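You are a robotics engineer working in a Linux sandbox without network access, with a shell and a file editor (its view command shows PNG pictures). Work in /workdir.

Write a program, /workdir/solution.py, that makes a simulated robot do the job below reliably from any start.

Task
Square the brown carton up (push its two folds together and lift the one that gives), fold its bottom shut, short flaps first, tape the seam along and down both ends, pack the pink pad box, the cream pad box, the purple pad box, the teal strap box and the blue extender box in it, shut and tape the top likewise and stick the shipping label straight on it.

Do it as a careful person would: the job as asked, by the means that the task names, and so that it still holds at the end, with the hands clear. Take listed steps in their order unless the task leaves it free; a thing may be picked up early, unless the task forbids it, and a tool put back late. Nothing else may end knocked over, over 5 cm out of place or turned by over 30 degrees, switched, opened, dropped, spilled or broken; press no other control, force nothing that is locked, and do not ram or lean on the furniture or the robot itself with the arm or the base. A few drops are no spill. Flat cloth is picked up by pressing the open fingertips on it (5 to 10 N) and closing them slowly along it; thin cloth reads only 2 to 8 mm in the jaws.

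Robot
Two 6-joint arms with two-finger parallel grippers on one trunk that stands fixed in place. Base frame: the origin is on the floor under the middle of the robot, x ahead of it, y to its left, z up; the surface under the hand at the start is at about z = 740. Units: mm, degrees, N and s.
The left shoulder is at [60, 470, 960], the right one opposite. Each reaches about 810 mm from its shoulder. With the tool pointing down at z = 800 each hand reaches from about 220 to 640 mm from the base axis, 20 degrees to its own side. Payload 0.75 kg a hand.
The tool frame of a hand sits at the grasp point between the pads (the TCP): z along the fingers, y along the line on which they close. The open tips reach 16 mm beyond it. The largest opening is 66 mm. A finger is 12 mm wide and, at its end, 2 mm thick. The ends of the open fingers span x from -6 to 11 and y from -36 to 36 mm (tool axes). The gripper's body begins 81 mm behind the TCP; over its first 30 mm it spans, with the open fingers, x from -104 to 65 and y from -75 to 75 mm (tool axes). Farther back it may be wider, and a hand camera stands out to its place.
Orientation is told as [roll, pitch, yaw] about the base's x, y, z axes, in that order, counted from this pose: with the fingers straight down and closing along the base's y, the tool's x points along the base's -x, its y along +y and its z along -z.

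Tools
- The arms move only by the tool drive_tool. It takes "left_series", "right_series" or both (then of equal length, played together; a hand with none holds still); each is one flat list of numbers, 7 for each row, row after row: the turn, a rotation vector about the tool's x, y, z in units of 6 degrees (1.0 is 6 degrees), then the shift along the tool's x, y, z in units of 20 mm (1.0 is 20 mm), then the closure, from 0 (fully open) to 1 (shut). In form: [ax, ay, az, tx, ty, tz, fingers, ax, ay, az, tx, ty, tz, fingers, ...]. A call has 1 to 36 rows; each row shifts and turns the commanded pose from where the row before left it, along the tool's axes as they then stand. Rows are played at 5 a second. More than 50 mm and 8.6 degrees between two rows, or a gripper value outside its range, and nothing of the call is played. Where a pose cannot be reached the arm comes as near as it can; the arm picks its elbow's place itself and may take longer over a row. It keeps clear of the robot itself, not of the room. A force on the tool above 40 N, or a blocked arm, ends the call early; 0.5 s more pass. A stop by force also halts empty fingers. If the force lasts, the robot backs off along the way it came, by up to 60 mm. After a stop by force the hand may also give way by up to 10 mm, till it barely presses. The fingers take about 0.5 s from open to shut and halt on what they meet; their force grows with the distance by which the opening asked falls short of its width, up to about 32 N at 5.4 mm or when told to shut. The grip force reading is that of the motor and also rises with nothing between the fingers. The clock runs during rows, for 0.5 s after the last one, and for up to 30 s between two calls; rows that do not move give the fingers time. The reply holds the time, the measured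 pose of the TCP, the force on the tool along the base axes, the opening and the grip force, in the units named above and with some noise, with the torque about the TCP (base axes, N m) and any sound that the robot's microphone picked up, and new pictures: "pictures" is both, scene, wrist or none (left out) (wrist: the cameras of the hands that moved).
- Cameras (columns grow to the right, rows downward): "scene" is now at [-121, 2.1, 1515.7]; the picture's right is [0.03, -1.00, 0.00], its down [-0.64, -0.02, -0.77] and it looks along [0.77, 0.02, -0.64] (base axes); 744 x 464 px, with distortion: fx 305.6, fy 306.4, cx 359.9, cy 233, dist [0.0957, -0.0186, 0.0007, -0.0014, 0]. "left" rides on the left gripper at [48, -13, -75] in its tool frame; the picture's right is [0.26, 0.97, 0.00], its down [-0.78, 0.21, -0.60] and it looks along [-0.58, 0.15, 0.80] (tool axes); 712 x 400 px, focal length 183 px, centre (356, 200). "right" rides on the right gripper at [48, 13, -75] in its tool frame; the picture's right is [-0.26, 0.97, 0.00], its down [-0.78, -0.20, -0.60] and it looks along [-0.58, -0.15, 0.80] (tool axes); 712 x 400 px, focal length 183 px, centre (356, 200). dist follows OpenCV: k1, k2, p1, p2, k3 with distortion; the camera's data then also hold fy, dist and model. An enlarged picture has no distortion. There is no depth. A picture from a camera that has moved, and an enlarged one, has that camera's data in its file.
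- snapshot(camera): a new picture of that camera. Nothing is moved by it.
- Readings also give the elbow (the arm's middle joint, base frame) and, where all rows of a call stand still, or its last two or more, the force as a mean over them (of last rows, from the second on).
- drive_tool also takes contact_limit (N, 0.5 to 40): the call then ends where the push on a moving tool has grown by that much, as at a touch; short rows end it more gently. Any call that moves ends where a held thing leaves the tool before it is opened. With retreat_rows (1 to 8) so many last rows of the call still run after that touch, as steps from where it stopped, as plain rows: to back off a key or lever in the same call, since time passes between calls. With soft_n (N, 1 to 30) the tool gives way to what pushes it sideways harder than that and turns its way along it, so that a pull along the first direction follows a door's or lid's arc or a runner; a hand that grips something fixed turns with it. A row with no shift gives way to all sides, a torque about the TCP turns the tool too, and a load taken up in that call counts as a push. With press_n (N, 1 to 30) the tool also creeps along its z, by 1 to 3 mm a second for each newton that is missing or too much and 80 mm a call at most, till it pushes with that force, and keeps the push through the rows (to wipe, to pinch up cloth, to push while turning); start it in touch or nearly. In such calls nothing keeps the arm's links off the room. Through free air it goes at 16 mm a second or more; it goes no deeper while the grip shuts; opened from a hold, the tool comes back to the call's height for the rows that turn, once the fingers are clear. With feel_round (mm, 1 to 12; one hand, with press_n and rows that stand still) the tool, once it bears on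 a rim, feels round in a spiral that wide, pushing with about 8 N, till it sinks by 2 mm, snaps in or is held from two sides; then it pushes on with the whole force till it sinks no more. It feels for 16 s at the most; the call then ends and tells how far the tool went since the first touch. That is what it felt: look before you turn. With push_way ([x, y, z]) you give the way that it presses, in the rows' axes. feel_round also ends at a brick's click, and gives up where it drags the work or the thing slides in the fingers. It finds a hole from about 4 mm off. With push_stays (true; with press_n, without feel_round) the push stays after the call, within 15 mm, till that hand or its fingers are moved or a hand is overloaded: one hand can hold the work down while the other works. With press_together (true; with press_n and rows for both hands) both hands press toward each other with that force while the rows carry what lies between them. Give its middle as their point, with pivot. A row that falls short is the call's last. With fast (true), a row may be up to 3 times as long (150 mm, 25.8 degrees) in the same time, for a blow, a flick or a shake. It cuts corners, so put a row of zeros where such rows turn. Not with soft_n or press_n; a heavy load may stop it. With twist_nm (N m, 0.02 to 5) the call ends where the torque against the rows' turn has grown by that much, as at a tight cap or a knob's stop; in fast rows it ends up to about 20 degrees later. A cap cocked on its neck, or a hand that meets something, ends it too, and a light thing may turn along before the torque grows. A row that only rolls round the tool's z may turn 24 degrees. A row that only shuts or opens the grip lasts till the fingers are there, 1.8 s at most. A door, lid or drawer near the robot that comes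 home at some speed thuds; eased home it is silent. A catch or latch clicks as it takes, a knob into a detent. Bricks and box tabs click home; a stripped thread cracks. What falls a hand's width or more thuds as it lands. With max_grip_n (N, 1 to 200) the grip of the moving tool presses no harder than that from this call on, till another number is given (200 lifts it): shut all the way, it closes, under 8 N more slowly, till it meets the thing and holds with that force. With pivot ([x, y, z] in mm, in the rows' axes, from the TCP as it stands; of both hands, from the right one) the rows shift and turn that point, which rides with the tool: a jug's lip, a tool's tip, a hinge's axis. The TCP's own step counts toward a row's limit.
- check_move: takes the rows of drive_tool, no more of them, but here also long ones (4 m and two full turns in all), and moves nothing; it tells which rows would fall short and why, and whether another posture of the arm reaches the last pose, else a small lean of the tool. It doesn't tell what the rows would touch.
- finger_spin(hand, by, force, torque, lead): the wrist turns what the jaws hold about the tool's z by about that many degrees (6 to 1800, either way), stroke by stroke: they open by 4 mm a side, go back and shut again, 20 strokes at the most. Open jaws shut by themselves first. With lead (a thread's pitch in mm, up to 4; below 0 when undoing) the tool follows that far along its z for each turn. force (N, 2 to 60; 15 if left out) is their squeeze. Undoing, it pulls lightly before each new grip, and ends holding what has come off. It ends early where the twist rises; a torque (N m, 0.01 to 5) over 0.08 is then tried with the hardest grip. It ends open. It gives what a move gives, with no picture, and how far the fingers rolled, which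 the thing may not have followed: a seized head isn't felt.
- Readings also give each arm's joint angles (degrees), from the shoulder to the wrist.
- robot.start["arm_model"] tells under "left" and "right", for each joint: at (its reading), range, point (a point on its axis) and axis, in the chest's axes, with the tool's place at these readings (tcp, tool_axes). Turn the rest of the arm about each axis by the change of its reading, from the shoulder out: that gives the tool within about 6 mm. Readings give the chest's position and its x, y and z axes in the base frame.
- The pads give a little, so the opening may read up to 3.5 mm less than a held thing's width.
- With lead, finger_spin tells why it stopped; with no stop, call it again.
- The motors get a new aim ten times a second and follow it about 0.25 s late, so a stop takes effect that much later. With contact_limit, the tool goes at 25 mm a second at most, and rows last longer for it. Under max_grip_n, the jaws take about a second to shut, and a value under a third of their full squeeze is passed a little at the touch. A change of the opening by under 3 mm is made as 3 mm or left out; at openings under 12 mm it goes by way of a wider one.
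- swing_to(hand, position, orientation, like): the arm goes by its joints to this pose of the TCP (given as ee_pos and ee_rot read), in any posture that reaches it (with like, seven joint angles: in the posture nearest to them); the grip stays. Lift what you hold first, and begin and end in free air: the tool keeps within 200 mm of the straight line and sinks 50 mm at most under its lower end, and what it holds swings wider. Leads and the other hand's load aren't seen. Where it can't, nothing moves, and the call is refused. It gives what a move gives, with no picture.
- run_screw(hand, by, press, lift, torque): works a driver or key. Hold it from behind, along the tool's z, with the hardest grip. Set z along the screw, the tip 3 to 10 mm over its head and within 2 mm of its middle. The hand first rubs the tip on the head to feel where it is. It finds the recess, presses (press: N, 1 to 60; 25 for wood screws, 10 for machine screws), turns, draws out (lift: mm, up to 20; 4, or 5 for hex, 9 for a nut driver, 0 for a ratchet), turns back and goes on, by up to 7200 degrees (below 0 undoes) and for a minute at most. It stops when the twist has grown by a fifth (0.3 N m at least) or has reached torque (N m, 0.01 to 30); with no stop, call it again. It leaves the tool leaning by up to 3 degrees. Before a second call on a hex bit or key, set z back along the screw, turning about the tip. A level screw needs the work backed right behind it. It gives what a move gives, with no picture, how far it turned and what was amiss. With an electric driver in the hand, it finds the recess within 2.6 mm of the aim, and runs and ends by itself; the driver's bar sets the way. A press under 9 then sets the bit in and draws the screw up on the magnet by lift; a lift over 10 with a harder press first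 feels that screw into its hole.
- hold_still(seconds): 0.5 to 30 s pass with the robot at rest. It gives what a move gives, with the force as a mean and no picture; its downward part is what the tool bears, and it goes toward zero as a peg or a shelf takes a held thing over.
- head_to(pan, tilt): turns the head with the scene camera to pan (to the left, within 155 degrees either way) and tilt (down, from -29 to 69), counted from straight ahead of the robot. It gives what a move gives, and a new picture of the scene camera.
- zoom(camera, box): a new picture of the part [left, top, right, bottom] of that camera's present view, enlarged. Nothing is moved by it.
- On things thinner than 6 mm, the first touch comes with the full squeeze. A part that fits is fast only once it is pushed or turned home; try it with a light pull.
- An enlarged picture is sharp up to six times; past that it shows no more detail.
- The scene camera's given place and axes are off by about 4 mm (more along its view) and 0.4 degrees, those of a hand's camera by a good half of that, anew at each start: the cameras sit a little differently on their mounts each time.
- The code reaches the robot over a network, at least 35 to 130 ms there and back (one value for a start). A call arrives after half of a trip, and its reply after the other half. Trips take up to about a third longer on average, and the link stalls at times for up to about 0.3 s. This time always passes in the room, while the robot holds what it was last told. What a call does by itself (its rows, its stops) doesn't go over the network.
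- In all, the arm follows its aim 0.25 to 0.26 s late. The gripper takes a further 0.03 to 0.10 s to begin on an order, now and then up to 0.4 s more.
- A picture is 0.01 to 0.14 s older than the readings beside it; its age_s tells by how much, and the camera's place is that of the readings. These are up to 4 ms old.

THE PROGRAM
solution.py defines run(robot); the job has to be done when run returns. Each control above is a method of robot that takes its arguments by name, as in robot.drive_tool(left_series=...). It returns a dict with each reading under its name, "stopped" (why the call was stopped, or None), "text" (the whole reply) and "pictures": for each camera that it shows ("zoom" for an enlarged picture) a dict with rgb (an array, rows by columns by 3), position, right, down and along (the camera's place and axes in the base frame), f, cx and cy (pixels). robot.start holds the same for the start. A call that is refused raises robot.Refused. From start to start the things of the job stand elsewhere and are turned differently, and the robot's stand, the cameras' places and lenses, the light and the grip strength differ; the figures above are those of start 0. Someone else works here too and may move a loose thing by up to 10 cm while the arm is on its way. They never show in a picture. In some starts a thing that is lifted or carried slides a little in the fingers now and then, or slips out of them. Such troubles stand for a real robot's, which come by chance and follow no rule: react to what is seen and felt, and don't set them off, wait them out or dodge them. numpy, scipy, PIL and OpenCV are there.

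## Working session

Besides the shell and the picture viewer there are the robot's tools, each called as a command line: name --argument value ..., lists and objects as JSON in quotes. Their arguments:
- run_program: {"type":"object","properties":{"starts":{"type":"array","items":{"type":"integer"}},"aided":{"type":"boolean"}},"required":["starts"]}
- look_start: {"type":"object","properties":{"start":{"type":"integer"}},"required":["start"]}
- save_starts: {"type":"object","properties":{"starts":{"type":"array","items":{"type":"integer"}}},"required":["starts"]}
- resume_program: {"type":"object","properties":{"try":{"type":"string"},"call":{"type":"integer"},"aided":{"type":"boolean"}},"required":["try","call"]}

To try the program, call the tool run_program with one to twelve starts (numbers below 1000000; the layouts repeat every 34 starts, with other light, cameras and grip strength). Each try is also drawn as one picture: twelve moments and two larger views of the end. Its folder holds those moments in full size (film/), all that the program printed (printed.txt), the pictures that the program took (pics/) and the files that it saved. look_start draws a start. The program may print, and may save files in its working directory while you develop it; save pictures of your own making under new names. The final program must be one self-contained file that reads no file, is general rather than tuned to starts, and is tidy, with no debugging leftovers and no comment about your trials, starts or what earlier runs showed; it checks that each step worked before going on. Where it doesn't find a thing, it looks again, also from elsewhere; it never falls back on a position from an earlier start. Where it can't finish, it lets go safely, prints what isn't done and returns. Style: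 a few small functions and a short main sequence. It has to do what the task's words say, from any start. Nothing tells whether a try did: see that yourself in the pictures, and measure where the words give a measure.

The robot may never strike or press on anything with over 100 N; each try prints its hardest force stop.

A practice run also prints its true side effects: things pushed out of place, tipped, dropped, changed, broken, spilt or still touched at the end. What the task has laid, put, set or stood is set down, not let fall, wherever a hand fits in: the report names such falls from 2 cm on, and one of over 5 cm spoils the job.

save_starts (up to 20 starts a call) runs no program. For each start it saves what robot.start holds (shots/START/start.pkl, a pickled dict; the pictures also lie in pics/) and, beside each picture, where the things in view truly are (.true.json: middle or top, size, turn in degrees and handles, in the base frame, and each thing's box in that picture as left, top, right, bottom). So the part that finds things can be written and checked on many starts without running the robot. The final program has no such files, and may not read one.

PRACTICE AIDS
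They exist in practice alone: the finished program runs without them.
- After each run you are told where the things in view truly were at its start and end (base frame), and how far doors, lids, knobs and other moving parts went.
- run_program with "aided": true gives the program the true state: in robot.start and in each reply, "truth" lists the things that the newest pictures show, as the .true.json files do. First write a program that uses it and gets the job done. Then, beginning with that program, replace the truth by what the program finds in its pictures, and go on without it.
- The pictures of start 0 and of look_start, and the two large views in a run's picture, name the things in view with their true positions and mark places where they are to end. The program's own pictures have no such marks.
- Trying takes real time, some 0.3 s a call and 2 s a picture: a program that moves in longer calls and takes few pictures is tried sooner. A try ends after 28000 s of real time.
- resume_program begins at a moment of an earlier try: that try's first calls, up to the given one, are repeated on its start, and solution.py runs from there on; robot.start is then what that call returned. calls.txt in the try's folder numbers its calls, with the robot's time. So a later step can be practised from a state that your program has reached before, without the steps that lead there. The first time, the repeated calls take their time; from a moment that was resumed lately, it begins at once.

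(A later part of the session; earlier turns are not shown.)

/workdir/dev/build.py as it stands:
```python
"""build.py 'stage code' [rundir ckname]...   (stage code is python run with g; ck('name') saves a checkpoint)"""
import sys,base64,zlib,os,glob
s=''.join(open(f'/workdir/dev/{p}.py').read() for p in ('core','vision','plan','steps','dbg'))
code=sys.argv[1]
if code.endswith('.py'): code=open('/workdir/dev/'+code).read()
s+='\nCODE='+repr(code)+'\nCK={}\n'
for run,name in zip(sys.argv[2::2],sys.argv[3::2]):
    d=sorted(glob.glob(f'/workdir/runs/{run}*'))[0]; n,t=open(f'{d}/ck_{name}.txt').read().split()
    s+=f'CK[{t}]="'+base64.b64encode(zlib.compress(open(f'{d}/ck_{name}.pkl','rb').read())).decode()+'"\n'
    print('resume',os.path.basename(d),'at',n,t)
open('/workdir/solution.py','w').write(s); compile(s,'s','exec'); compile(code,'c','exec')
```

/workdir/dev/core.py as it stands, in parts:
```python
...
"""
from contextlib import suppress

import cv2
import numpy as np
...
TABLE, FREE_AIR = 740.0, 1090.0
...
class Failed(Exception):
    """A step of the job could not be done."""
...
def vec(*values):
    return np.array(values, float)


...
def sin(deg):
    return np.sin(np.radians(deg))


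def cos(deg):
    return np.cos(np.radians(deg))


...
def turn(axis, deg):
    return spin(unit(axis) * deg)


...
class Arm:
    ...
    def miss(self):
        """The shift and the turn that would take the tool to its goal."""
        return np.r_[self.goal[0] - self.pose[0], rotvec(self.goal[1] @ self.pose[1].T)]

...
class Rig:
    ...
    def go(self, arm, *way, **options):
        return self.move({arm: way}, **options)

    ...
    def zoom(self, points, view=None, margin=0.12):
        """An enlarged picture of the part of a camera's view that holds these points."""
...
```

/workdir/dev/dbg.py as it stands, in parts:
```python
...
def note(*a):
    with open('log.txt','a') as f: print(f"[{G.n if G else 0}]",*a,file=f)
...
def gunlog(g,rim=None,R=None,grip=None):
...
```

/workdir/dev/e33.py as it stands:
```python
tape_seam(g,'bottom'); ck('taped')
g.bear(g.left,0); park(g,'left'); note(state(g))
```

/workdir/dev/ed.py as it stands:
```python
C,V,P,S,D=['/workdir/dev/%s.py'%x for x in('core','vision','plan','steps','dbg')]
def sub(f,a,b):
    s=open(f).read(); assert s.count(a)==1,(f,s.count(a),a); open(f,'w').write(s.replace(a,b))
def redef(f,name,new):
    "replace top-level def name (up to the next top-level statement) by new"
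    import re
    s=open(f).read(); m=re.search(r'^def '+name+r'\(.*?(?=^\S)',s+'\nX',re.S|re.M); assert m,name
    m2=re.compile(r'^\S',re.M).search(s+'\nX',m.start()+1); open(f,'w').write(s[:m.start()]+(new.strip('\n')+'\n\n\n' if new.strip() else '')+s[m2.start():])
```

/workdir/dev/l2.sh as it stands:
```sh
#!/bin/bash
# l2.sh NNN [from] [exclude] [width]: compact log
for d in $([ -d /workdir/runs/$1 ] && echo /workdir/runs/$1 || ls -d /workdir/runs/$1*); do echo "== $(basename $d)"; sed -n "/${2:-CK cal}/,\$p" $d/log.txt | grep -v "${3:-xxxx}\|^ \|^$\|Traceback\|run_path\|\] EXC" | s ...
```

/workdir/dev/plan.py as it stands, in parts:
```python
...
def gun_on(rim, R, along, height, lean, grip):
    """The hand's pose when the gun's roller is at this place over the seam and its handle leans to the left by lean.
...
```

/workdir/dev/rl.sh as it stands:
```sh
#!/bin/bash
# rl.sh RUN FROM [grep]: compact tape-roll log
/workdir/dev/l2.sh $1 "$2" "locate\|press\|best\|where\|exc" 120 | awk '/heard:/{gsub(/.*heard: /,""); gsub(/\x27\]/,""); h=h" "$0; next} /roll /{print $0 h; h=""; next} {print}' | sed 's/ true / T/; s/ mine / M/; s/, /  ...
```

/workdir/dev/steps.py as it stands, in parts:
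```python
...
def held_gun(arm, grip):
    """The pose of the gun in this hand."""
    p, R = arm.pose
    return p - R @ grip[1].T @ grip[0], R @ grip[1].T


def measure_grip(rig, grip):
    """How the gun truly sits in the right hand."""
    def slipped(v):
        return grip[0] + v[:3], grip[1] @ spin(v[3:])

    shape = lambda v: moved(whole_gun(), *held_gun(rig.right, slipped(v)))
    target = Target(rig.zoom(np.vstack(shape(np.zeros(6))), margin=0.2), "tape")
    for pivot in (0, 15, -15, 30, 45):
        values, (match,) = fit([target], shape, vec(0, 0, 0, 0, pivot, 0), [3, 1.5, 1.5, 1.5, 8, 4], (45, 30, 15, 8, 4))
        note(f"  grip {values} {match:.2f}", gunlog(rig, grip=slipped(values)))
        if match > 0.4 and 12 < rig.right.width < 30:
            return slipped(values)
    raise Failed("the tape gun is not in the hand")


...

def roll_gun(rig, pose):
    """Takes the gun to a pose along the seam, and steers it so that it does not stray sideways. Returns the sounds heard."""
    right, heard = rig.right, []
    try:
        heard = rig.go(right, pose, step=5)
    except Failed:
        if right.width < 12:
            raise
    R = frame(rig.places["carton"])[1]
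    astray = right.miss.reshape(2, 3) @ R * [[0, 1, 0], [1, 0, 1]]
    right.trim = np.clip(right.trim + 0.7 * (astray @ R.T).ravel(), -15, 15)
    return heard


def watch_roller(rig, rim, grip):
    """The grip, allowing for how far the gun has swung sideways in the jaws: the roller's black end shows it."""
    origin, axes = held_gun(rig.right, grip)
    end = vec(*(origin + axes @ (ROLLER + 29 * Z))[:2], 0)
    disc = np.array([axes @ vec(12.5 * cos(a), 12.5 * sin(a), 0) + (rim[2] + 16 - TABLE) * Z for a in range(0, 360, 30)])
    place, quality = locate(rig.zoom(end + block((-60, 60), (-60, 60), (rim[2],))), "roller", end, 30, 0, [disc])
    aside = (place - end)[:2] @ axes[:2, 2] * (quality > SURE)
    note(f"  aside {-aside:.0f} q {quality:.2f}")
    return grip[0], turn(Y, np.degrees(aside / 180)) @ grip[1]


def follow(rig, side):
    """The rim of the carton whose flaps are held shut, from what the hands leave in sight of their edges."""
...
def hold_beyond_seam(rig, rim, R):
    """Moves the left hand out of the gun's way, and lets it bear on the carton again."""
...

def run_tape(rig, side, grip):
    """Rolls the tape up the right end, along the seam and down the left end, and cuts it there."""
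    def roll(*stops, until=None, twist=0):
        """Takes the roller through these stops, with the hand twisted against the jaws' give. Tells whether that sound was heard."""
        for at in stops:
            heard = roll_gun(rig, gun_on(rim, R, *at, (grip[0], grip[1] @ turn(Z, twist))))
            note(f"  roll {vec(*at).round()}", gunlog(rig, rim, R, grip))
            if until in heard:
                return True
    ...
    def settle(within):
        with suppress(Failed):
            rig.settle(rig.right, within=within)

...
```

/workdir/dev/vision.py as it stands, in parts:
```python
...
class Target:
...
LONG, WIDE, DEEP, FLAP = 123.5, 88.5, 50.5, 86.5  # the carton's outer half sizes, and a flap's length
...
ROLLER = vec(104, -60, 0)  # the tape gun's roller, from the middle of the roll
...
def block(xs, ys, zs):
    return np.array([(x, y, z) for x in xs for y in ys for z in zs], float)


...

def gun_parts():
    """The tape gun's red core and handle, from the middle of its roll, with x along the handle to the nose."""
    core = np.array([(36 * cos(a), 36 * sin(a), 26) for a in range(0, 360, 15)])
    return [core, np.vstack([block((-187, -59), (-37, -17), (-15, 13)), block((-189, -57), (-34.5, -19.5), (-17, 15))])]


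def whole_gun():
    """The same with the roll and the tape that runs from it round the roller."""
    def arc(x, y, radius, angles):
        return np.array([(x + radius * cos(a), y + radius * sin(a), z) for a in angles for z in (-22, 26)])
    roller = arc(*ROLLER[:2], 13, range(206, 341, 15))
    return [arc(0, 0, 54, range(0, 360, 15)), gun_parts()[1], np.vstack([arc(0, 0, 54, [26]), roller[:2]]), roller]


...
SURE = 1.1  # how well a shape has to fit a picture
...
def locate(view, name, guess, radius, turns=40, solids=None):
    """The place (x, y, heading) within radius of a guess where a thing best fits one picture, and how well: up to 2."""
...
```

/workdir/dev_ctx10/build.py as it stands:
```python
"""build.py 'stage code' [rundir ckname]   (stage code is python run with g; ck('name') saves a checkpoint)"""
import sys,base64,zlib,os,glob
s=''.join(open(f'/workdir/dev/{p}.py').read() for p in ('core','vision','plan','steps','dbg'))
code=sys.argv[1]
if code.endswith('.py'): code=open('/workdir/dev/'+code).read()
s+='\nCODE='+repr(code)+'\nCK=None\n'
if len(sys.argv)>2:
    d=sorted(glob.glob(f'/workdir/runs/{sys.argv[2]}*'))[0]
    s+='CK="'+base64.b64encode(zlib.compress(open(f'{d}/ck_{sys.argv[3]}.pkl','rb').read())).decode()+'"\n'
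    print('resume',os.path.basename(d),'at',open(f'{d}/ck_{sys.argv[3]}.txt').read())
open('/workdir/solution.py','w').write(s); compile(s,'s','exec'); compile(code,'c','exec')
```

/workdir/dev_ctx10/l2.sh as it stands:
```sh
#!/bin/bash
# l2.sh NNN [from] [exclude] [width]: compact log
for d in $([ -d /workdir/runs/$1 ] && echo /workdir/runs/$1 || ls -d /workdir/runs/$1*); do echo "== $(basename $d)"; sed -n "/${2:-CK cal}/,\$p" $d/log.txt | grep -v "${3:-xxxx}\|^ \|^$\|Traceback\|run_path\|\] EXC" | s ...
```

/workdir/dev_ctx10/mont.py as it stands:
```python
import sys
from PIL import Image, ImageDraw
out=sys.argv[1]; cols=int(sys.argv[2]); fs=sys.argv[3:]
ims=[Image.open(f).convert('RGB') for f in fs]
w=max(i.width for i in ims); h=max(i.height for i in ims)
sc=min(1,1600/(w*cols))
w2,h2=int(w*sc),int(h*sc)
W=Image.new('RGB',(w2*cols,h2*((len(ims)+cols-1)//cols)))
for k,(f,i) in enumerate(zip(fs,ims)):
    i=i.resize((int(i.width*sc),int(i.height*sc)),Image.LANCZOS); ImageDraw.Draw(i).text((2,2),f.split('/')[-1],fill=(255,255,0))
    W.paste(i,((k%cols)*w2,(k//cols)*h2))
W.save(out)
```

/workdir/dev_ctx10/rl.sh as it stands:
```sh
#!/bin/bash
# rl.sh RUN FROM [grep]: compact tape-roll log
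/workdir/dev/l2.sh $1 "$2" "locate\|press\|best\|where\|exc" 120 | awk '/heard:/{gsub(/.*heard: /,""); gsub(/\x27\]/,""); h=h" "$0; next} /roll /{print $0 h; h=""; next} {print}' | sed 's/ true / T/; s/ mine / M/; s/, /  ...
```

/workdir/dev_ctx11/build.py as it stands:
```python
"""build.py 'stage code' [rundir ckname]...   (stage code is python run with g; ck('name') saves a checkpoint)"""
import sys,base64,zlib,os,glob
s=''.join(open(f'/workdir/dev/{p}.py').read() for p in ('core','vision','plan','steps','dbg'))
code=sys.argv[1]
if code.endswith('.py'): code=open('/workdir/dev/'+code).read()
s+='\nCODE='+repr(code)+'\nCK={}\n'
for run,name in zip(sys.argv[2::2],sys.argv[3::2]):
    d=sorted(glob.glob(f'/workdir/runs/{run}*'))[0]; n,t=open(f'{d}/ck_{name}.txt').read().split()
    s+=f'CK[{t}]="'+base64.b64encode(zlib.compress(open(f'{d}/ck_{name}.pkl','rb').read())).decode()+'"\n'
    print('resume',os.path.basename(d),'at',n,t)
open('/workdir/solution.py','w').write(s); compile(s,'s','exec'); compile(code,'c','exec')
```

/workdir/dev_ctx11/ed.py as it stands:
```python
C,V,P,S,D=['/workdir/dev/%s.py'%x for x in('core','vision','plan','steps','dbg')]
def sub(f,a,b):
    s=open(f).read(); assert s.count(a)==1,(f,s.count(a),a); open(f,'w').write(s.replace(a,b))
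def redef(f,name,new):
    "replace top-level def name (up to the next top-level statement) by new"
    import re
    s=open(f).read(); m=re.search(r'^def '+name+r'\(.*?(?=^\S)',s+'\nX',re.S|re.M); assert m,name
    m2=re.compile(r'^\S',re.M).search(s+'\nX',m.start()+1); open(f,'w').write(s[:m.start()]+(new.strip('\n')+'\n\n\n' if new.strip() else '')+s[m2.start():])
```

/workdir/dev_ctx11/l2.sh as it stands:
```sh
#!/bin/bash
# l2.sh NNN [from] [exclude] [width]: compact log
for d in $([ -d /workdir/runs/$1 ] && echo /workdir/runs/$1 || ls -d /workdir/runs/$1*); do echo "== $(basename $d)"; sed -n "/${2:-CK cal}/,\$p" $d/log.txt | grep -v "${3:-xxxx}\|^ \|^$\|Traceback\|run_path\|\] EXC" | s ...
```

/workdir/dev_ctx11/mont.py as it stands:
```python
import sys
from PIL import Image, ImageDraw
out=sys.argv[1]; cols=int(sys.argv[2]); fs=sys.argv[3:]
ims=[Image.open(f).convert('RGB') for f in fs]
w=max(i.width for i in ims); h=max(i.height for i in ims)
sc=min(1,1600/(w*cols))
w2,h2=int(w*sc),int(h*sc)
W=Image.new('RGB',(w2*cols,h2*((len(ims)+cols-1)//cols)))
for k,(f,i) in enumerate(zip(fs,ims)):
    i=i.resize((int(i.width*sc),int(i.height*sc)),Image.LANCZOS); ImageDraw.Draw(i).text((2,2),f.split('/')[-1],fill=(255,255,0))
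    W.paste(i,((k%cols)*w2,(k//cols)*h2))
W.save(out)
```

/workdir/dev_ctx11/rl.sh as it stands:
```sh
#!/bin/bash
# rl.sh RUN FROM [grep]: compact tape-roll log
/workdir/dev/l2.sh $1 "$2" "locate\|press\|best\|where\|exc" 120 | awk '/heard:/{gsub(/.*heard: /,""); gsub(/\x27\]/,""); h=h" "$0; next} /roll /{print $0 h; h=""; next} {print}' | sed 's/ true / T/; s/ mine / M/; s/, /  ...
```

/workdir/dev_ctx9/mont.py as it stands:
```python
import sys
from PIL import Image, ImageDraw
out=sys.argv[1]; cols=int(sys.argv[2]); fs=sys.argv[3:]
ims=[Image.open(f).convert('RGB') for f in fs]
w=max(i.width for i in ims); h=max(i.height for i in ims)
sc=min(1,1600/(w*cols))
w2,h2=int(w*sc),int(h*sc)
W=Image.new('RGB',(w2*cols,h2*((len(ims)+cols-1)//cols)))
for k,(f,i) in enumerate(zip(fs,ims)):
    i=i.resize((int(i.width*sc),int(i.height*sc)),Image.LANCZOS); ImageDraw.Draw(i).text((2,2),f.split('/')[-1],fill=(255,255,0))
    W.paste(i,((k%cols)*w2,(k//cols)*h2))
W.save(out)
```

resume_program --try "083_start8" --call 192 --aided true

```text
start 8: the program ran to its end; ended at 377 s after 86 calls; force stops 0; side effects: order gun is still touched; picture: runs/088_start8/film.png
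truly, at the start (base frame, mm): pink pad box middle [608.0, 380.0, 767.0], turned 1.0 degrees; brown carton inside top [440.0, 35.0, 828.0], turned -109.0 degrees; cream pad box middle [463.0, 382.0, 767.0], turned -4.0 degrees; purple pad box middle [652.0, 293.0, 767.0], turned -1.0 degrees; teal strap box middle [529.0, 295.0, 764.0], turned 2.0 degrees; blue extender box middle [417.0, 296.0, 764.0], turned -5.0 degrees; shipping label middle [662.0, -172.0, 815.0], turned -84.0 degrees; brown carton back bottom flap middle [338.0, -109.0, 752.0], turned to 0.0 degrees (shut 90.0, open 0.0); brown carton front bottom flap middle [394.0, 51.0, 742.0], turned to 0.0 degrees (shut 90.0, open 0.0); brown carton left bottom flap middle [409.0, 83.0, 749.0], turned to 0.0 degrees (shut 90.0, open 0.0); brown carton back wall middle [426.0, -140.0, 752.0], turned to 178.0 degrees (shut 90.0, open 0.0); brown carton left wall middle [494.0, 54.0, 749.0], turned to 2.0 degrees (shut 90.0, open 0.0); goods board middle [538.0, 338.0, 744.0], turned -91.0 degrees; brown carton back top flap middle [515.0, -171.0, 752.0], turned to 0.0 degrees (shut 90.0, open 0.0); brown carton front top flap middle [571.0, -11.0, 742.0], turned to 0.0 degrees (shut 90.0, open 0.0); brown carton left top flap middle [579.0, 24.0, 749.0], turned to 0.0 degrees (shut 90.0, open 0.0)
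truly, at the end (base frame, mm): brown carton middle [299.0, -225.0, 876.0], turned -78.0 degrees; pink pad box middle [608.0, 380.0, 767.0], turned 1.0 degrees; brown carton inside top [384.0, -207.0, 921.0], turned -78.0 degrees; cream pad box middle [463.0, 382.0, 767.0], turned -4.0 degrees; purple pad box middle [652.0, 293.0, 767.0], turned -1.0 degrees; teal strap box middle [529.0, 295.0, 764.0], turned 2.0 degrees; blue extender box middle [417.0, 296.0, 764.0], turned -5.0 degrees; shipping label middle [662.0, -172.0, 815.0], turned -84.0 degrees; red tape gun middle [411.0, -365.0, 1190.0], turned -100.0 degrees; brown carton right bottom flap middle [397.0, -281.0, 923.0], turned to 90.0 degrees (shut 90.0, open 0.0); brown carton front bottom flap middle [341.0, -216.0, 927.0], turned to 90.2 degrees (shut 90.0, open 0.0); brown carton back bottom flap middle [425.0, -192.0, 927.0], turned to 90.3 degrees (shut 90.0, open 0.0); brown carton left bottom flap middle [369.0, -127.0, 923.0], turned to 90.0 degrees (shut 90.0, open 0.0); brown carton back wall middle [467.0, -183.0, 876.0], turned to 87.9 degrees (shut 90.0, open 0.0); brown carton left wall middle [358.0, -85.0, 876.0], turned to 92.1 degrees (shut 90.0, open 0.0)
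truly, parts that move: brown carton back bottom flap turns from 90 (shut) to 0 (open) degrees: 0 at the start, 0 to 90.3 on the way, 90.3 at the end; brown carton front bottom flap turns from 90 (shut) to 0 (open) degrees: 0 at the start, 0 to 90.3 on the way, 90.2 at the end; brown carton left bottom flap turns from 90 (shut) to 0 (open) degrees: 0 at the start, 0 to 90 on the way, 90 at the end; brown carton back wall turns from 90 (shut) to 0 (open) degrees: 178 at the start, 87.9 to 178 on the way, 87.9 at the end; brown carton left wall turns from 90 (shut) to 0 (open) degrees: 2 at the start, 2 to 92.1 on the way, 92.1 at the end; brown carton back top flap turns from 90 (shut) to 0 (open) degrees: 0 at the start, 0 to 0 on the way, 0 at the end; brown carton front top flap turns from 90 (shut) to 0 (open) degrees: 0 at the start, 0 to 4.5 on the way, 4.4 at the end; brown carton left top flap turns from 90 (shut) to 0 (open) degrees: 0 at the start, 0 to 0 on the way, 0 at the end
```

```bash
cd /workdir; dev/rl.sh 088 "at gun" | grep -v "aside -\?[01] " | cut -c1-110; ls runs/088*/pics | grep png | tail -3;  python3 dev/mont.py view/a.png 2 $(ls runs/088*/pics/*.png | tail -3)
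```

```text
== 088_start8
[208] at gun pivot 0.1 O-err [0 -5.2 0.8] w 45.6 
[212] grip [-1.5 1.1 -1.2 -0.4 -4.5 0.6] 0.73 pivot 0.7 O-err [0.6 -2.4 1.4] w 21.8 
[218] grip [-2.7 -2 -1.8 -0.3 0.4 -0.4] 0.62 pivot 0.4 O-err [0.7 -1.4 0.5] w 21.8 
[219] follow [374.8 -200.9 -76.2] 0.41 
[220] [148 -28 9] w 21.8 l 9 t -2 m [1 1 5] T[138 -5 -34] M[147 -3 -33] F 15
[223] [124 -28 9] w 22.1 l 12 t 1 m [-5 0 -2] T[129 2 -27] M[135 1 -26] F 18
[224] [124 -28 9] w 22.4 l 12 t -0 m [-5 -0 -2] T[130 1 -27] M[128 2 -26] F 19
[225] [124 -28 9] w 23.1 l 13 t 0 m [-5 0 -2] T[132 2 -28] M[121 2 -26] F 16
[226] [124 -28 9] w 23.8 l 13 t 0 m [-5 -0 -2] T[132 4 -28] M[114 5 -25] F 14 rip
[227] [120 -17 9] w 24.1 l 14 t 2 m [-4 -0 -1] T[132 8 -19] M[110 4 -16] F 17
[228] [120 -6 9] w 24.1 l 14 t 1 m [-3 -1 2] T[132 8 -10] M[108 4 -7] F 15 rip
[229] [120 -4 10] w 23.1 l 16 t 5 m [-1 -0 -2] T[132 15 -6] M[122 2 -2] F 17
[230] [128 6 12] w 22.4 l 15 t 4 m [1 0 0] T[130 14 1] M[127 -0 6] F 14
[231] [120 22 14] w 22.4 l 17 t 5 m [1 -0 -1] T[120 15 19] M[117 2 23] F 17
[232] grip [-4.4 0.4 -0.8 2.1 -4.9 2.6] 0.59 pivot 0.5 O-err [0.4 -0.6 1.3] w 22.4 
[233] follow [375.8 -200.6 -76.2] 0.34 
[234] [105 18 12] w 22.4 l 12 t 0 m [1 1 -2] T[94 -1 19] M[103 -0 20] F 19
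[235] [103 9 12] w 22.4 l 12 t -0 m [1 -0 -5] T[92 -2 13] M[101 1 14] F 6 rip
[236] [101 3 12] w 22.4 l 12 t -1 m [1 -1 -11] T[93 -2 13] M[100 4 14] F 10
[237] [98 -2 12] w 22.4 l 12 t 0 m [-1 -1 -16] T[92 -1 13] M[100 4 13] F 16
[238] aside -3 q 1.48
[239] [75 -2 12] w 22.4 l 12 t -1 m [-1 0 -15] T[68 -3 13] M[78 -0 13] F 11 rip
[241] [50 -2 12] w 22.4 l 13 t -0 m [-3 0 -15] T[47 -2 13] M[55 -0 13] F 11 rip
[250] bears C [296 -225 876] -78 tilt 90 back.b=90 back.wall=88 front.b=90 left.b=90 left.wall=92 right.b=90 L
[251] follow [378.9 -203 -78.5] 0.24 
[253] [20 -2 12] w 22.4 l 13 t -0 m [-3 -1 -15] T[20 -2 13] M[25 1 14] F 12 rip
[255] [-7 -2 12] w 22.4 l 12 t -0 m [-3 1 -15] T[-8 -2 13] M[-2 -0 13] F 13 rip
[257] [-34 -2 12] w 22.4 l 13 t -0 m [-3 -0 -15] T[-34 -0 13] M[-30 0 13] F 12 rip
[259] [-61 -2 12] w 22.4 l 13 t -0 m [-4 -0 -15] T[-60 -1 13] M[-56 1 13] F 14 rip
[261] [-88 -2 12] w 22.4 l 12 t -1 m [-4 -1 -15] T[-87 -2 13] M[-83 -1 13] F 15 rip
[263] [-112 -2 12] w 22.4 l 12 t -1 m [-4 -0 -15] T[-114 -4 13] M[-107 -1 13] F 16 rip
[264] [-136 6 25] w 22.1 l 22 t -3 m [1 1 5] T[-150 -11 -1] M[-137 -2 1] F 27
[265] [-150 -4 46] w 22.1 l 44 t 7 m [1 -1 7] T[-164 -10 -19] M[-152 -1 -12] F 31
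[267] tipped w 22.1 l 45 t 7 m [0 0 -1] T[-161 -11 -9] M[-150 1 -3] F 15
[270] [-112 -4 46] w 22.4 l 39 t 7 m [4 2 -1] T[-143 -12 -20] M[-123 2 -7] F 36 rip
[271] [-112 -18 46] w 22.4 l 39 t 7 m [3 1 -8] T[-144 -13 -28] M[-123 0 -15] F 8 rip
[272] [-112 -32 46] w 22.4 l 39 t 7 m [5 1 -15] T[-144 -14 -34] M[-123 2 -21] F 20 snap
[273] CK taped t=370.1 C [301 -224 877] -78 tilt 90 back.b=90 back.wall=88 front.b=90 left.b=90 left.wall=92 r
[278] C [299 -225 876] -78 tilt 90 back.b=90 back.wall=88 front.b=90 left.b=90 left.wall=92 right.b=90 right.w
302_zoom.png
309_zoom.png
310_left.png
```

View /workdir/view/a.png

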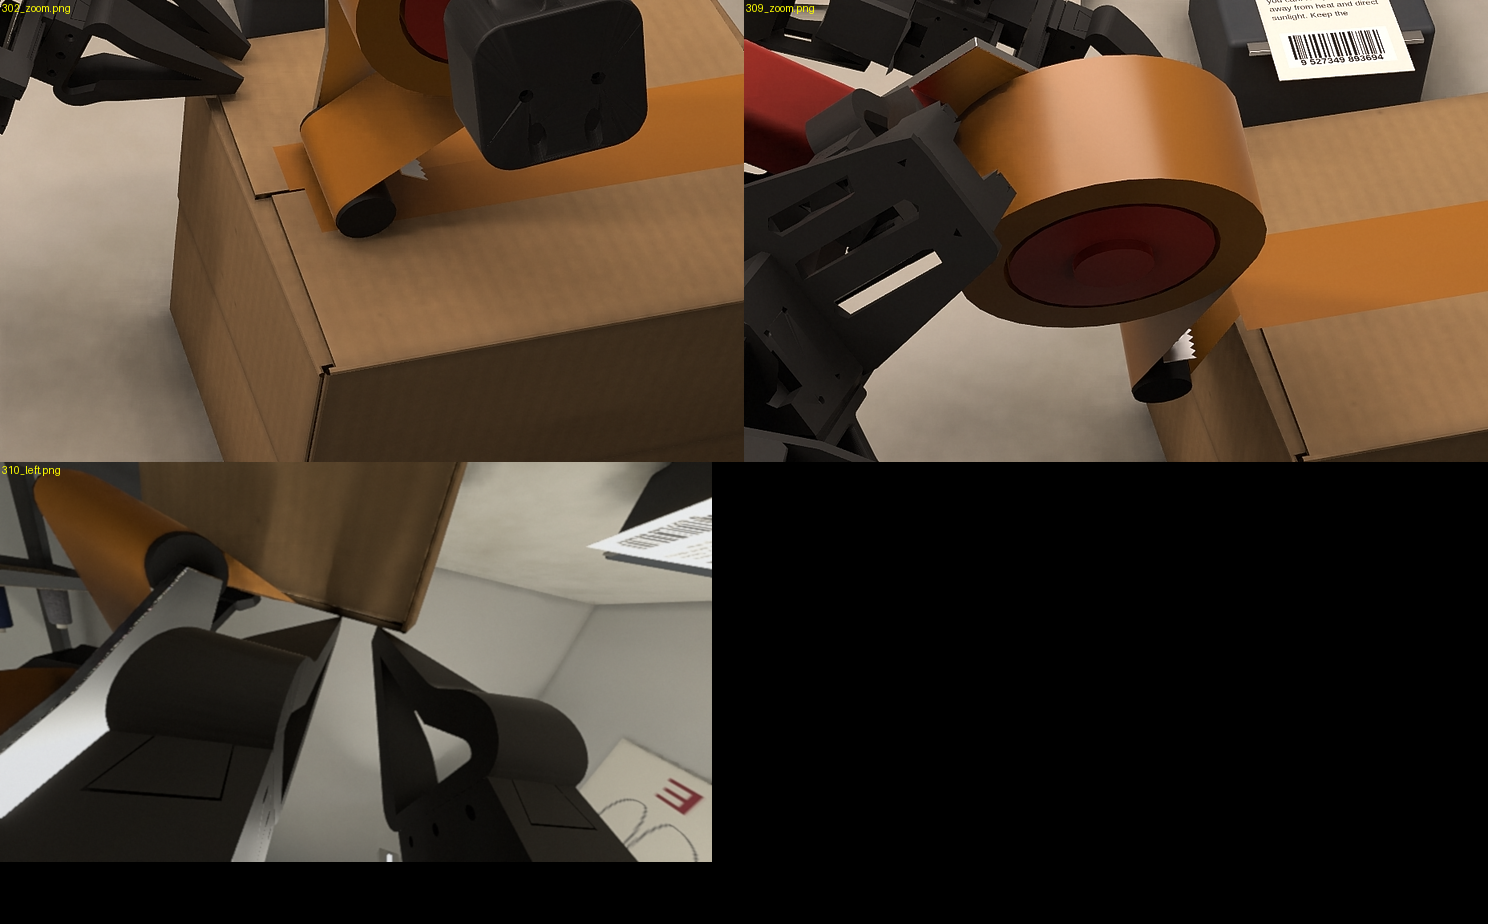

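```bash
cd /workdir; python3 - <<'E'
exec(open('dev/ed.py').read())
redef(S,'watch_roller','''def watch_roller(rig, grip):
    """The grip, allowing for how far the gun has swung sideways in the jaws: the roller's black end shows it."""
    origin, axes = held_gun(rig.right, grip)
    end = origin + axes @ (ROLLER + 29 * Z)
    disc, guess = arc(0, 0, 12.5, range(0, 360, 30), (0,)) @ axes.T + (end[2] - TABLE) * Z, end * vec(1, 1, 0)
    place, quality = locate(rig.zoom(end + block((-60, 60), (-60, 60), (0,))), "roller", guess, 30, 0, [disc])
    aside = (place - guess)[:2] @ axes[:2, 2] * (quality > SURE)
    note(f"  aside {-aside:.0f} q {quality:.2f}")
    return grip[0], turn(Y, np.degrees(aside / 180)) @ grip[1]
''')
redef(V,'gun_parts','''def arc(x, y, radius, angles, zs=(-22, 26)):
    return np.array([(x + radius * cos(a), y + radius * sin(a), z) for a in angles for z in zs])


def gun_parts():
    """The tape gun's red core and handle, from the middle of its roll, with x along the handle to the nose."""
    handle = np.vstack([block((-187, -59), (-37, -17), (-15, 13)), block((-189, -57), (-34.5, -19.5), (-17, 15))])
    return [arc(0, 0, 36, range(0, 360, 15), (26,)), handle]
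''')
redef(V,'whole_gun','''def whole_gun():
    """The same with the roll and the tape that runs from it round the roller."""
    roller = arc(*ROLLER[:2], 13, range(206, 341, 15))
    return [arc(0, 0, 54, range(0, 360, 15)), gun_parts()[1], np.vstack([arc(0, 0, 54, [26]), roller[:2]]), roller]
''')
redef(S,'roll_gun','''def roll_gun(rig, rim, R, grip, *stops, twist=0):
    """Takes the roller through these stops, steering it back onto the seam at each. Returns the sounds heard.

    The hand is twisted about its fingers by twist, which presses the roller on a wall as the jaws give.
    """
    right, heard = rig.right, []
    for at in stops:
        try:
            heard += rig.go(right, gun_on(rim, R, *at, (grip[0], grip[1] @ turn(Z, twist))), step=5)
        except Failed:
            if right.width < 12:
                raise
        astray = right.miss.reshape(2, 3) @ R * [[0, 1, 0], [1, 0, 1]]
        right.trim = np.clip(right.trim + 0.7 * (astray @ R.T).ravel(), -15, 15)
        note(f"  roll {vec(*at).round()}", gunlog(rig, rim, R, grip))
    return heard
''')
redef(S,'run_tape','''def tape_right_end(rig, rim, R, grip):
    """Presses the roller on the right wall till the tape takes, and rolls it up and over the rim."""
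    roll = partial(roll_gun, rig, rim, R, grip)
    roll((LONG + 25, -28, 9))
    with suppress(Failed):
        rig.settle(rig.right)
    twist = next((twist for twist in range(0, 22, 3) if "rip" in roll((LONG, -28, 9), twist=twist)), None)
    if twist is None:
        roll((LONG + 25, -28, 9))
        raise Failed("the tape does not take")
    roll((LONG - 3, -17, 9), (LONG - 3, -6, 9), twist=twist)
    roll((LONG - 4, -4, 10), (LONG + 5, 6, 12), (LONG - 4, 22, 14))


def tape_along(rig, rim, R, grip, *places):
    """Rolls the tape along the seam, watching the roller. Returns how the gun then sits in the hand."""
    for along in places:
        grip = watch_roller(rig, grip)
        roll_gun(rig, rim, R, grip, (along, -2, 12))
    return grip


def tape_left_end(rig, rim, R, grip):
    """Swings the roller over the rim, rolls the tape down the left wall, and tips the blade onto it."""
    rig.right.trim = np.zeros(6)
    roll_gun(rig, rim, R, grip, (-LONG - 12, 6, 25), (-LONG - 26, -4, 46))
    with suppress(Failed):
        rig.settle(rig.right, within=3)
    roll = partial(roll_gun, rig, rim, R, watch_roller(rig, grip))
    roll((-LONG, -4, 46), twist=-5)
    heard = roll((-LONG, -16, 46), (-LONG, -28, 46), twist=-5)
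    for twist in (-8, -11, -14):
        heard += [] if "rip" in heard else roll((-LONG, -28, 46), twist=twist)
    for lean in (36, 26, 18):
        heard += [] if heard[-1:] == ["snap"] else roll((-LONG, -36, lean))
    rig.go(rig.right, *(gun_on(rim, R, *at, grip) for at in ((-LONG - 35, -30, 36), (-LONG - 35, 70, 30), (LONG + 45, 110, 20))), step=15)


def run_tape(rig, side, grip):
    """Lays one strip of tape up the right end, along the seam and down the left end."""
    tape_right_end(rig, *follow(rig, side), grip)
    grip, seam = measure_grip(rig, grip), follow(rig, side)
    roll_gun(rig, *seam, grip, (105, 18, 12), (103, 9, 12), (101, 3, 12), (98, -2, 12))
    grip = tape_along(rig, *seam, grip, 75, 50)
    hold_beyond_seam(rig, *seam)
    seam = follow(rig, side)
    tape_left_end(rig, *seam, tape_along(rig, *seam, grip, 20, -7, -34, -61, -88, -112))
''')
sub(C,"from contextlib import suppress\n","from contextlib import suppress\nfrom functools import partial\n")
E
python3 dev/build.py e33.py 083_start8 held_bottom 083_start24 held_bottom 083_start27 held_bottom 083_start1 held_bottom 083_start21 held_bottom 083_start23 held_bottom >/dev/null
```

```text
(no output)
```

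resume_program --try "083_start21" --call 180 --aided true

```text
start 21: the program ran to its end; ended at 375 s after 85 calls; force stops 0; side effects: order gun is still touched; picture: runs/089_start21/film.png
truly, at the start (base frame, mm): pink pad box middle [385.0, 27.0, 767.0], turned 177.0 degrees; brown carton inside top [391.0, -189.0, 828.0], turned -81.0 degrees; cream pad box middle [530.0, 13.0, 767.0], turned 172.0 degrees; purple pad box middle [349.0, 117.0, 767.0], turned 175.0 degrees; teal strap box middle [471.0, 105.0, 764.0], turned 178.0 degrees; blue extender box middle [583.0, 95.0, 764.0], turned 171.0 degrees; shipping label middle [702.0, -352.0, 815.0], turned -114.0 degrees; brown carton left bottom flap middle [341.0, -162.0, 749.0], turned to 0.0 degrees (shut 90.0, open 0.0); brown carton front bottom flap middle [342.0, -197.0, 742.0], turned to 0.0 degrees (shut 90.0, open 0.0); brown carton left wall middle [429.0, -147.0, 749.0], turned to 2.0 degrees (shut 90.0, open 0.0); brown carton back bottom flap middle [369.0, -365.0, 752.0], turned to 0.0 degrees (shut 90.0, open 0.0); brown carton back wall middle [462.0, -350.0, 752.0], turned to 178.0 degrees (shut 90.0, open 0.0); brown carton left top flap middle [518.0, -133.0, 749.0], turned to 0.0 degrees (shut 90.0, open 0.0); brown carton front top flap middle [528.0, -167.0, 742.0], turned to 0.0 degrees (shut 90.0, open 0.0); brown carton back top flap middle [554.0, -335.0, 752.0], turned to 0.0 degrees (shut 90.0, open 0.0); goods board middle [459.0, 63.0, 744.0], turned 85.0 degrees
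truly, at the end (base frame, mm): brown carton middle [300.0, -225.0, 876.0], turned -77.0 degrees; pink pad box middle [386.0, 29.0, 767.0], turned 176.0 degrees; brown carton inside top [385.0, -206.0, 921.0], turned -77.0 degrees; cream pad box middle [530.0, 14.0, 767.0], turned 172.0 degrees; purple pad box middle [349.0, 117.0, 767.0], turned 175.0 degrees; teal strap box middle [471.0, 106.0, 764.0], turned 178.0 degrees; blue extender box middle [583.0, 95.0, 764.0], turned 171.0 degrees; shipping label middle [702.0, -352.0, 815.0], turned -114.0 degrees; red tape gun middle [412.0, -360.0, 1178.0], turned -96.0 degrees; brown carton right bottom flap middle [401.0, -282.0, 923.0], turned to 89.9 degrees (shut 90.0, open 0.0); brown carton back bottom flap middle [427.0, -194.0, 927.0], turned to 90.2 degrees (shut 90.0, open 0.0); brown carton front bottom flap middle [342.0, -215.0, 927.0], turned to 90.2 degrees (shut 90.0, open 0.0); brown carton left bottom flap middle [368.0, -128.0, 923.0], turned to 89.9 degrees (shut 90.0, open 0.0); brown carton back wall middle [469.0, -184.0, 876.0], turned to 89.1 degrees (shut 90.0, open 0.0); brown carton left wall middle [358.0, -86.0, 876.0], turned to 90.9 degrees (shut 90.0, open 0.0)
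truly, parts that move: brown carton left bottom flap turns from 90 (shut) to 0 (open) degrees: 0 at the start, 0 to 95.4 on the way, 89.9 at the end; brown carton front bottom flap turns from 90 (shut) to 0 (open) degrees: 0 at the start, 0 to 90.3 on the way, 90.2 at the end; brown carton left wall turns from 90 (shut) to 0 (open) degrees: 2 at the start, 2 to 135 on the way, 90.9 at the end; brown carton back bottom flap turns from 90 (shut) to 0 (open) degrees: 0 at the start, 0 to 90.3 on the way, 90.2 at the end; brown carton back wall turns from 90 (shut) to 0 (open) degrees: 178 at the start, 45 to 178 on the way, 89.1 at the end; brown carton left top flap turns from 90 (shut) to 0 (open) degrees: 0 at the start, 0 to 0 on the way, 0 at the end; brown carton front top flap turns from 90 (shut) to 0 (open) degrees: 0 at the start, -2 to 4.7 on the way, 4.6 at the end; brown carton back top flap turns from 90 (shut) to 0 (open) degrees: 0 at the start, -1.1 to 4.3 on the way, 1.9 at the end
```

```bash
cd /workdir; dev/rl.sh 089 "at gun" | grep -v "aside -\?[01] " | cut -c1-110; dev/l2.sh 083_start23 "CK bottom" "locate\|press\|best" 170 | head -30
```

```text
== 089_start21
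[194] at gun pivot -0.1 O-err [-6.5 -3.1 0.3] w 46 
[198] grip [-4.4 0.7 -2 0.8 -3 -0.1] 0.75 pivot 0.8 O-err [-8.9 -3.5 -0.4] w 21.9 
[203] grip [2.4 1.4 1.3 -1.2 -0.2 0.4] 0.64 pivot 1.5 O-err [1.7 0.3 9 ] w 21.9 
[204] follow [385 -198.3 -76.4] 0.45 
[205] [148 -28 9] w 21.9 l 8 t -2 m [0 -1 5] T[142 -6 -35] M[147 -1 -33] F 14
[209] [124 -28 9] w 22 l 11 t -1 m [-5 1 -2] T[132 -4 -29] M[137 -1 -27] F 17
[210] [124 -28 9] w 22.4 l 12 t -1 m [-6 0 -2] T[135 -4 -29] M[132 1 -27] F 13 rip
[211] [120 -17 9] w 22.6 l 14 t 0 m [-4 1 -0] T[135 -1 -21] M[126 -0 -17] F 16
[212] [120 -6 9] w 22.8 l 14 t 0 m [-4 -1 1] T[135 0 -10] M[125 1 -7] F 12 rip
[213] [120 -4 10] w 22.8 l 15 t 1 m [-1 0 -2] T[134 1 -5] M[124 2 -3] F 17
[214] [128 6 12] w 22.2 l 15 t 2 m [0 1 1] T[132 2 1] M[130 -0 5] F 15
[215] [120 22 14] w 22.2 l 16 t 2 m [1 1 -1] T[119 4 19] M[117 -0 23] F 16
[216] grip [-2.5 0.3 -0.3 1.2 -2.7 1.4] 0.56 pivot 0.7 O-err [1.5 1 8.6] w 22.2 
[217] follow [386.4 -197.9 -76.3] 0.35 
[218] [105 18 12] w 22 l 12 t -1 m [-1 0 -0] T[100 -3 17] M[106 0 18] F 17
[219] [103 9 12] w 22 l 12 t -1 m [0 -3 -6] T[98 -1 13] M[104 5 15] F 9 rip
[220] [101 3 12] w 22 l 12 t 0 m [-1 -2 -11] T[98 2 13] M[104 6 14] F 13
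[221] [98 -2 12] w 22 l 13 t -1 m [-2 -1 -16] T[97 -1 13] M[104 5 15] F 16
[222] aside -2 q 1.23
[223] [75 -2 12] w 22 l 13 t -1 m [-3 1 -16] T[75 -2 13] M[82 -1 14] F 11 rip
[225] [50 -2 12] w 22 l 13 t -1 m [-3 0 -16] T[52 -3 13] M[58 -0 15] F 11 rip
[235] bears C [297 -225 876] -77 tilt 90 back.b=90 back.wall=89 front.b=90 left.b=90 left.wall=91 L p[438.1 -6
[236] follow [386.5 -198.7 -76.8] 0.30 
[238] [20 -2 12] w 22 l 13 t -1 m [-5 -1 -16] T[22 -3 13] M[27 1 15] F 12 rip
[240] [-7 -2 12] w 22 l 13 t -1 m [-3 -1 -17] T[-7 -4 13] M[-1 1 15] F 10 rip
[242] [-34 -2 12] w 22 l 13 t -1 m [-2 1 -17] T[-33 -5 13] M[-29 -1 15] F 12 rip
[244] [-61 -2 12] w 22 l 13 t -1 m [-3 1 -17] T[-61 -5 13] M[-56 -0 15] F 13 rip
[246] [-88 -2 12] w 22 l 13 t -0 m [-3 -0 -17] T[-88 -2 13] M[-82 -0 15] F 14 rip
[248] [-112 -2 12] w 22 l 13 t -1 m [-3 0 -17] T[-112 -5 13] M[-107 -0 15] F 14 rip
[249] [-136 6 25] w 21.9 l 22 t -4 m [2 1 6] T[-153 -15 -3] M[-139 -3 -0] F 25
[250] [-150 -4 46] w 21.9 l 43 t 7 m [2 0 7] T[-166 -12 -21] M[-153 -0 -12] F 32
[253] [-124 -4 46] w 22.6 l 45 t 6 m [4 0 7] T[-139 -16 -21] M[-118 -3 -5] F 32
[254] [-124 -16 46] w 22.6 l 44 t 5 m [3 0 8] T[-139 -19 -34] M[-117 -3 -18] F 16
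[255] [-124 -28 46] w 22.6 l 44 t 5 m [2 -0 4] T[-140 -20 -42] M[-117 -3 -26] F 11
[256] [-124 -28 46] w 23.2 l 44 t 4 m [2 -0 4] T[-138 -22 -43] M[-113 -4 -23] F 8
[257] [-124 -28 46] w 23.9 l 43 t 4 m [2 -0 5] T[-139 -25 -45] M[-106 -6 -18] F 11
[258] [-124 -28 46] w 24.3 l 43 t 3 m [2 -0 5] T[-140 -29 -46] M[-101 -7 -14] F 10
[259] [-124 -36 36] w 24.3 l 24 t 0 m [0 -3 8] T[-168 -21 -61] M[-120 -0 -42] F 25 snap
[260] CK taped t=367.8 C [300 -225 877] -77 tilt 90 back.b=90 back.wall=89 front.b=90 left.b=90 left.wall=91
[265] C [300 -225 876] -77 tilt 90 back.b=90 back.wall=89 front.b=90 left.b=90 left.wall=91 right.wall=91
== 083_start23
[325] CK bottom t=467.8 C [320, -243, 876] -70 tilt 90 back.b=90 front.b=90 left.b=90 left.wall=92 right.b=90 right.wall=92
[348] down C [409, -188, 922] -74 tilt 177 back.b=90 front.b=90 left.b=90 left.wall=92 right.b=90 right.wall=92 L p[380.7 -46.8 880.8] e[-0.4 1.7 2.3] F[-13. 20. 11.] w44
[361] CK lay_on_side t=522.4 C [405, -186, 915] -74 tilt 180 front.b=90 right.b=90 right.wall=92
[377] down C [459, -175, 916] -73 tilt 180 back.b=90 back.wall=88 front.b=90 left.b=90 left.wall=92 right.b=90 right.wall=92 L p[424.5 -32.4 831.3] e[5.4 3.7 3.3] F[-14. 
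[386] CK stand_upright t=562.9 C [457, -173, 915] -73 tilt 180 front.b=90 right.b=90 right.wall=92
[390] seen [622.4 245.9 0.9] [615.4 246.1 0.8] [617, 241, 767] yaw 1 tilt 0 [689, 510, 772] yaw None tilt None
[397] astride L p[618.1 246.3 792.4] e[0.2 0.2 1.4] F[6. -2. 5.] w66
[398] at box L p[617.5 246.8 786.8] e[-0.4 0.7 1.8] F[5. -2. 4.] w66
[405] put [337, 28, 759] yaw 20 tilt 0 OLD [689, 510, 772] yaw None tilt None C [457, -173, 915] -73 tilt 180 back.b=90 back.wall=88 front.b=90 left.wall=92 right.b=90 L 
[414] seen [335.6 30.9 19.8] [336.6 31.2 20. ] [337, 28, 759] yaw 20 tilt 0 OLD [689, 510, 772] yaw None tilt None
[420] astride R p[338.8 31.7 783.8] e[-0.2 -0.4 0.8] F[0. 0. 5.] w65.8
[421] at box R p[338.9 31.3 778.4] e[-0.1 -0.8 1.3] F[2. 3. 4.] w65.8
[429] ! drive_tool ['stopped in row 11 (right hand): the force on the tool passed its limit at 44 N 
[429] FAILED pack a move was cut short: stopped in row 11 (right hand): the force on the tool passed its limit at 44 N 
[429] where L p[218.3 400.8 1099.8] e[-1.7 0.8 -0.2] F[3. 2. 1.] w61.4 R p[458.8 -226.2 940.4] e[0. 0. 0.] F[-3. -1. -1.] w52.6
[449] seen [335.7 29.5 21.9] [336.7 30.1 22.2] [337, 27, 759] yaw 22 tilt 0 OLD [689, 510, 772] yaw None tilt None
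[455] astride R p[339. 29.9 782.1] e[-0.1 -1.1 -0.9] F[-0. 0. 5.] w66
[456] at box R p[338.9 29.5 776.8] e[-0.1 -1.5 -0.2] F[2. 3. 4.] w66
[464] ! drive_tool ['stopped in row 10 (right hand): the force on the tool passed its limit at 40 N 
[464] FAILED pack a move was cut short: stopped in row 10 (right hand): the force on the tool passed its limit at 40 N 
[464] where L p[219.2 400.6 1099.7] e[-0.8 0.6 -0.3] F[1. 1. 1.] w66 R p[463.9 -222.5 940.2] e[0. 0. 0.] F[-3. -4. -1.] w52.3
[484] seen [334.7 30.1 22.6] [335.8 30.8 22.8] [336, 27, 759] yaw 23 tilt 0 OLD [689, 510, 772] yaw None tilt None
[492] astride R p[339.3 32.4 785.4] e[1.1 0.6 2.4] F[-2. -4. 5.] w66
[494] at box R p[336.9 32.6 777.1] e[-1.3 0.8 0. ] F[-1. -1. 3.] w66
[504] ! drive_tool ['stopped in row 11 (right hand): the force on the tool passed its limit at 43 N 
[504] FAILED pack a move was cut short: stopped in row 11 (right hand): the force on the tool passed its limit at 43 N 
[504] where L p[219.4 400.4 1099.8] e[-0.6 0.4 -0.2] F[2. 0. 1.] w66 R p[469.7 -216.7 940. ] e[0. 0. 0.] F[-4. -4. -1.] w52.3
[524] seen [334.3 29.2 23.8] [335.4 29.3 24. ] [335, 26, 759] yaw 24 tilt 0 OLD [689, 510, 772] yaw None tilt None
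[527] astride R p[338.5 29.5 782.1] e[0.8 -0.9 -0.9] F[0. 0. 4.] w66
```

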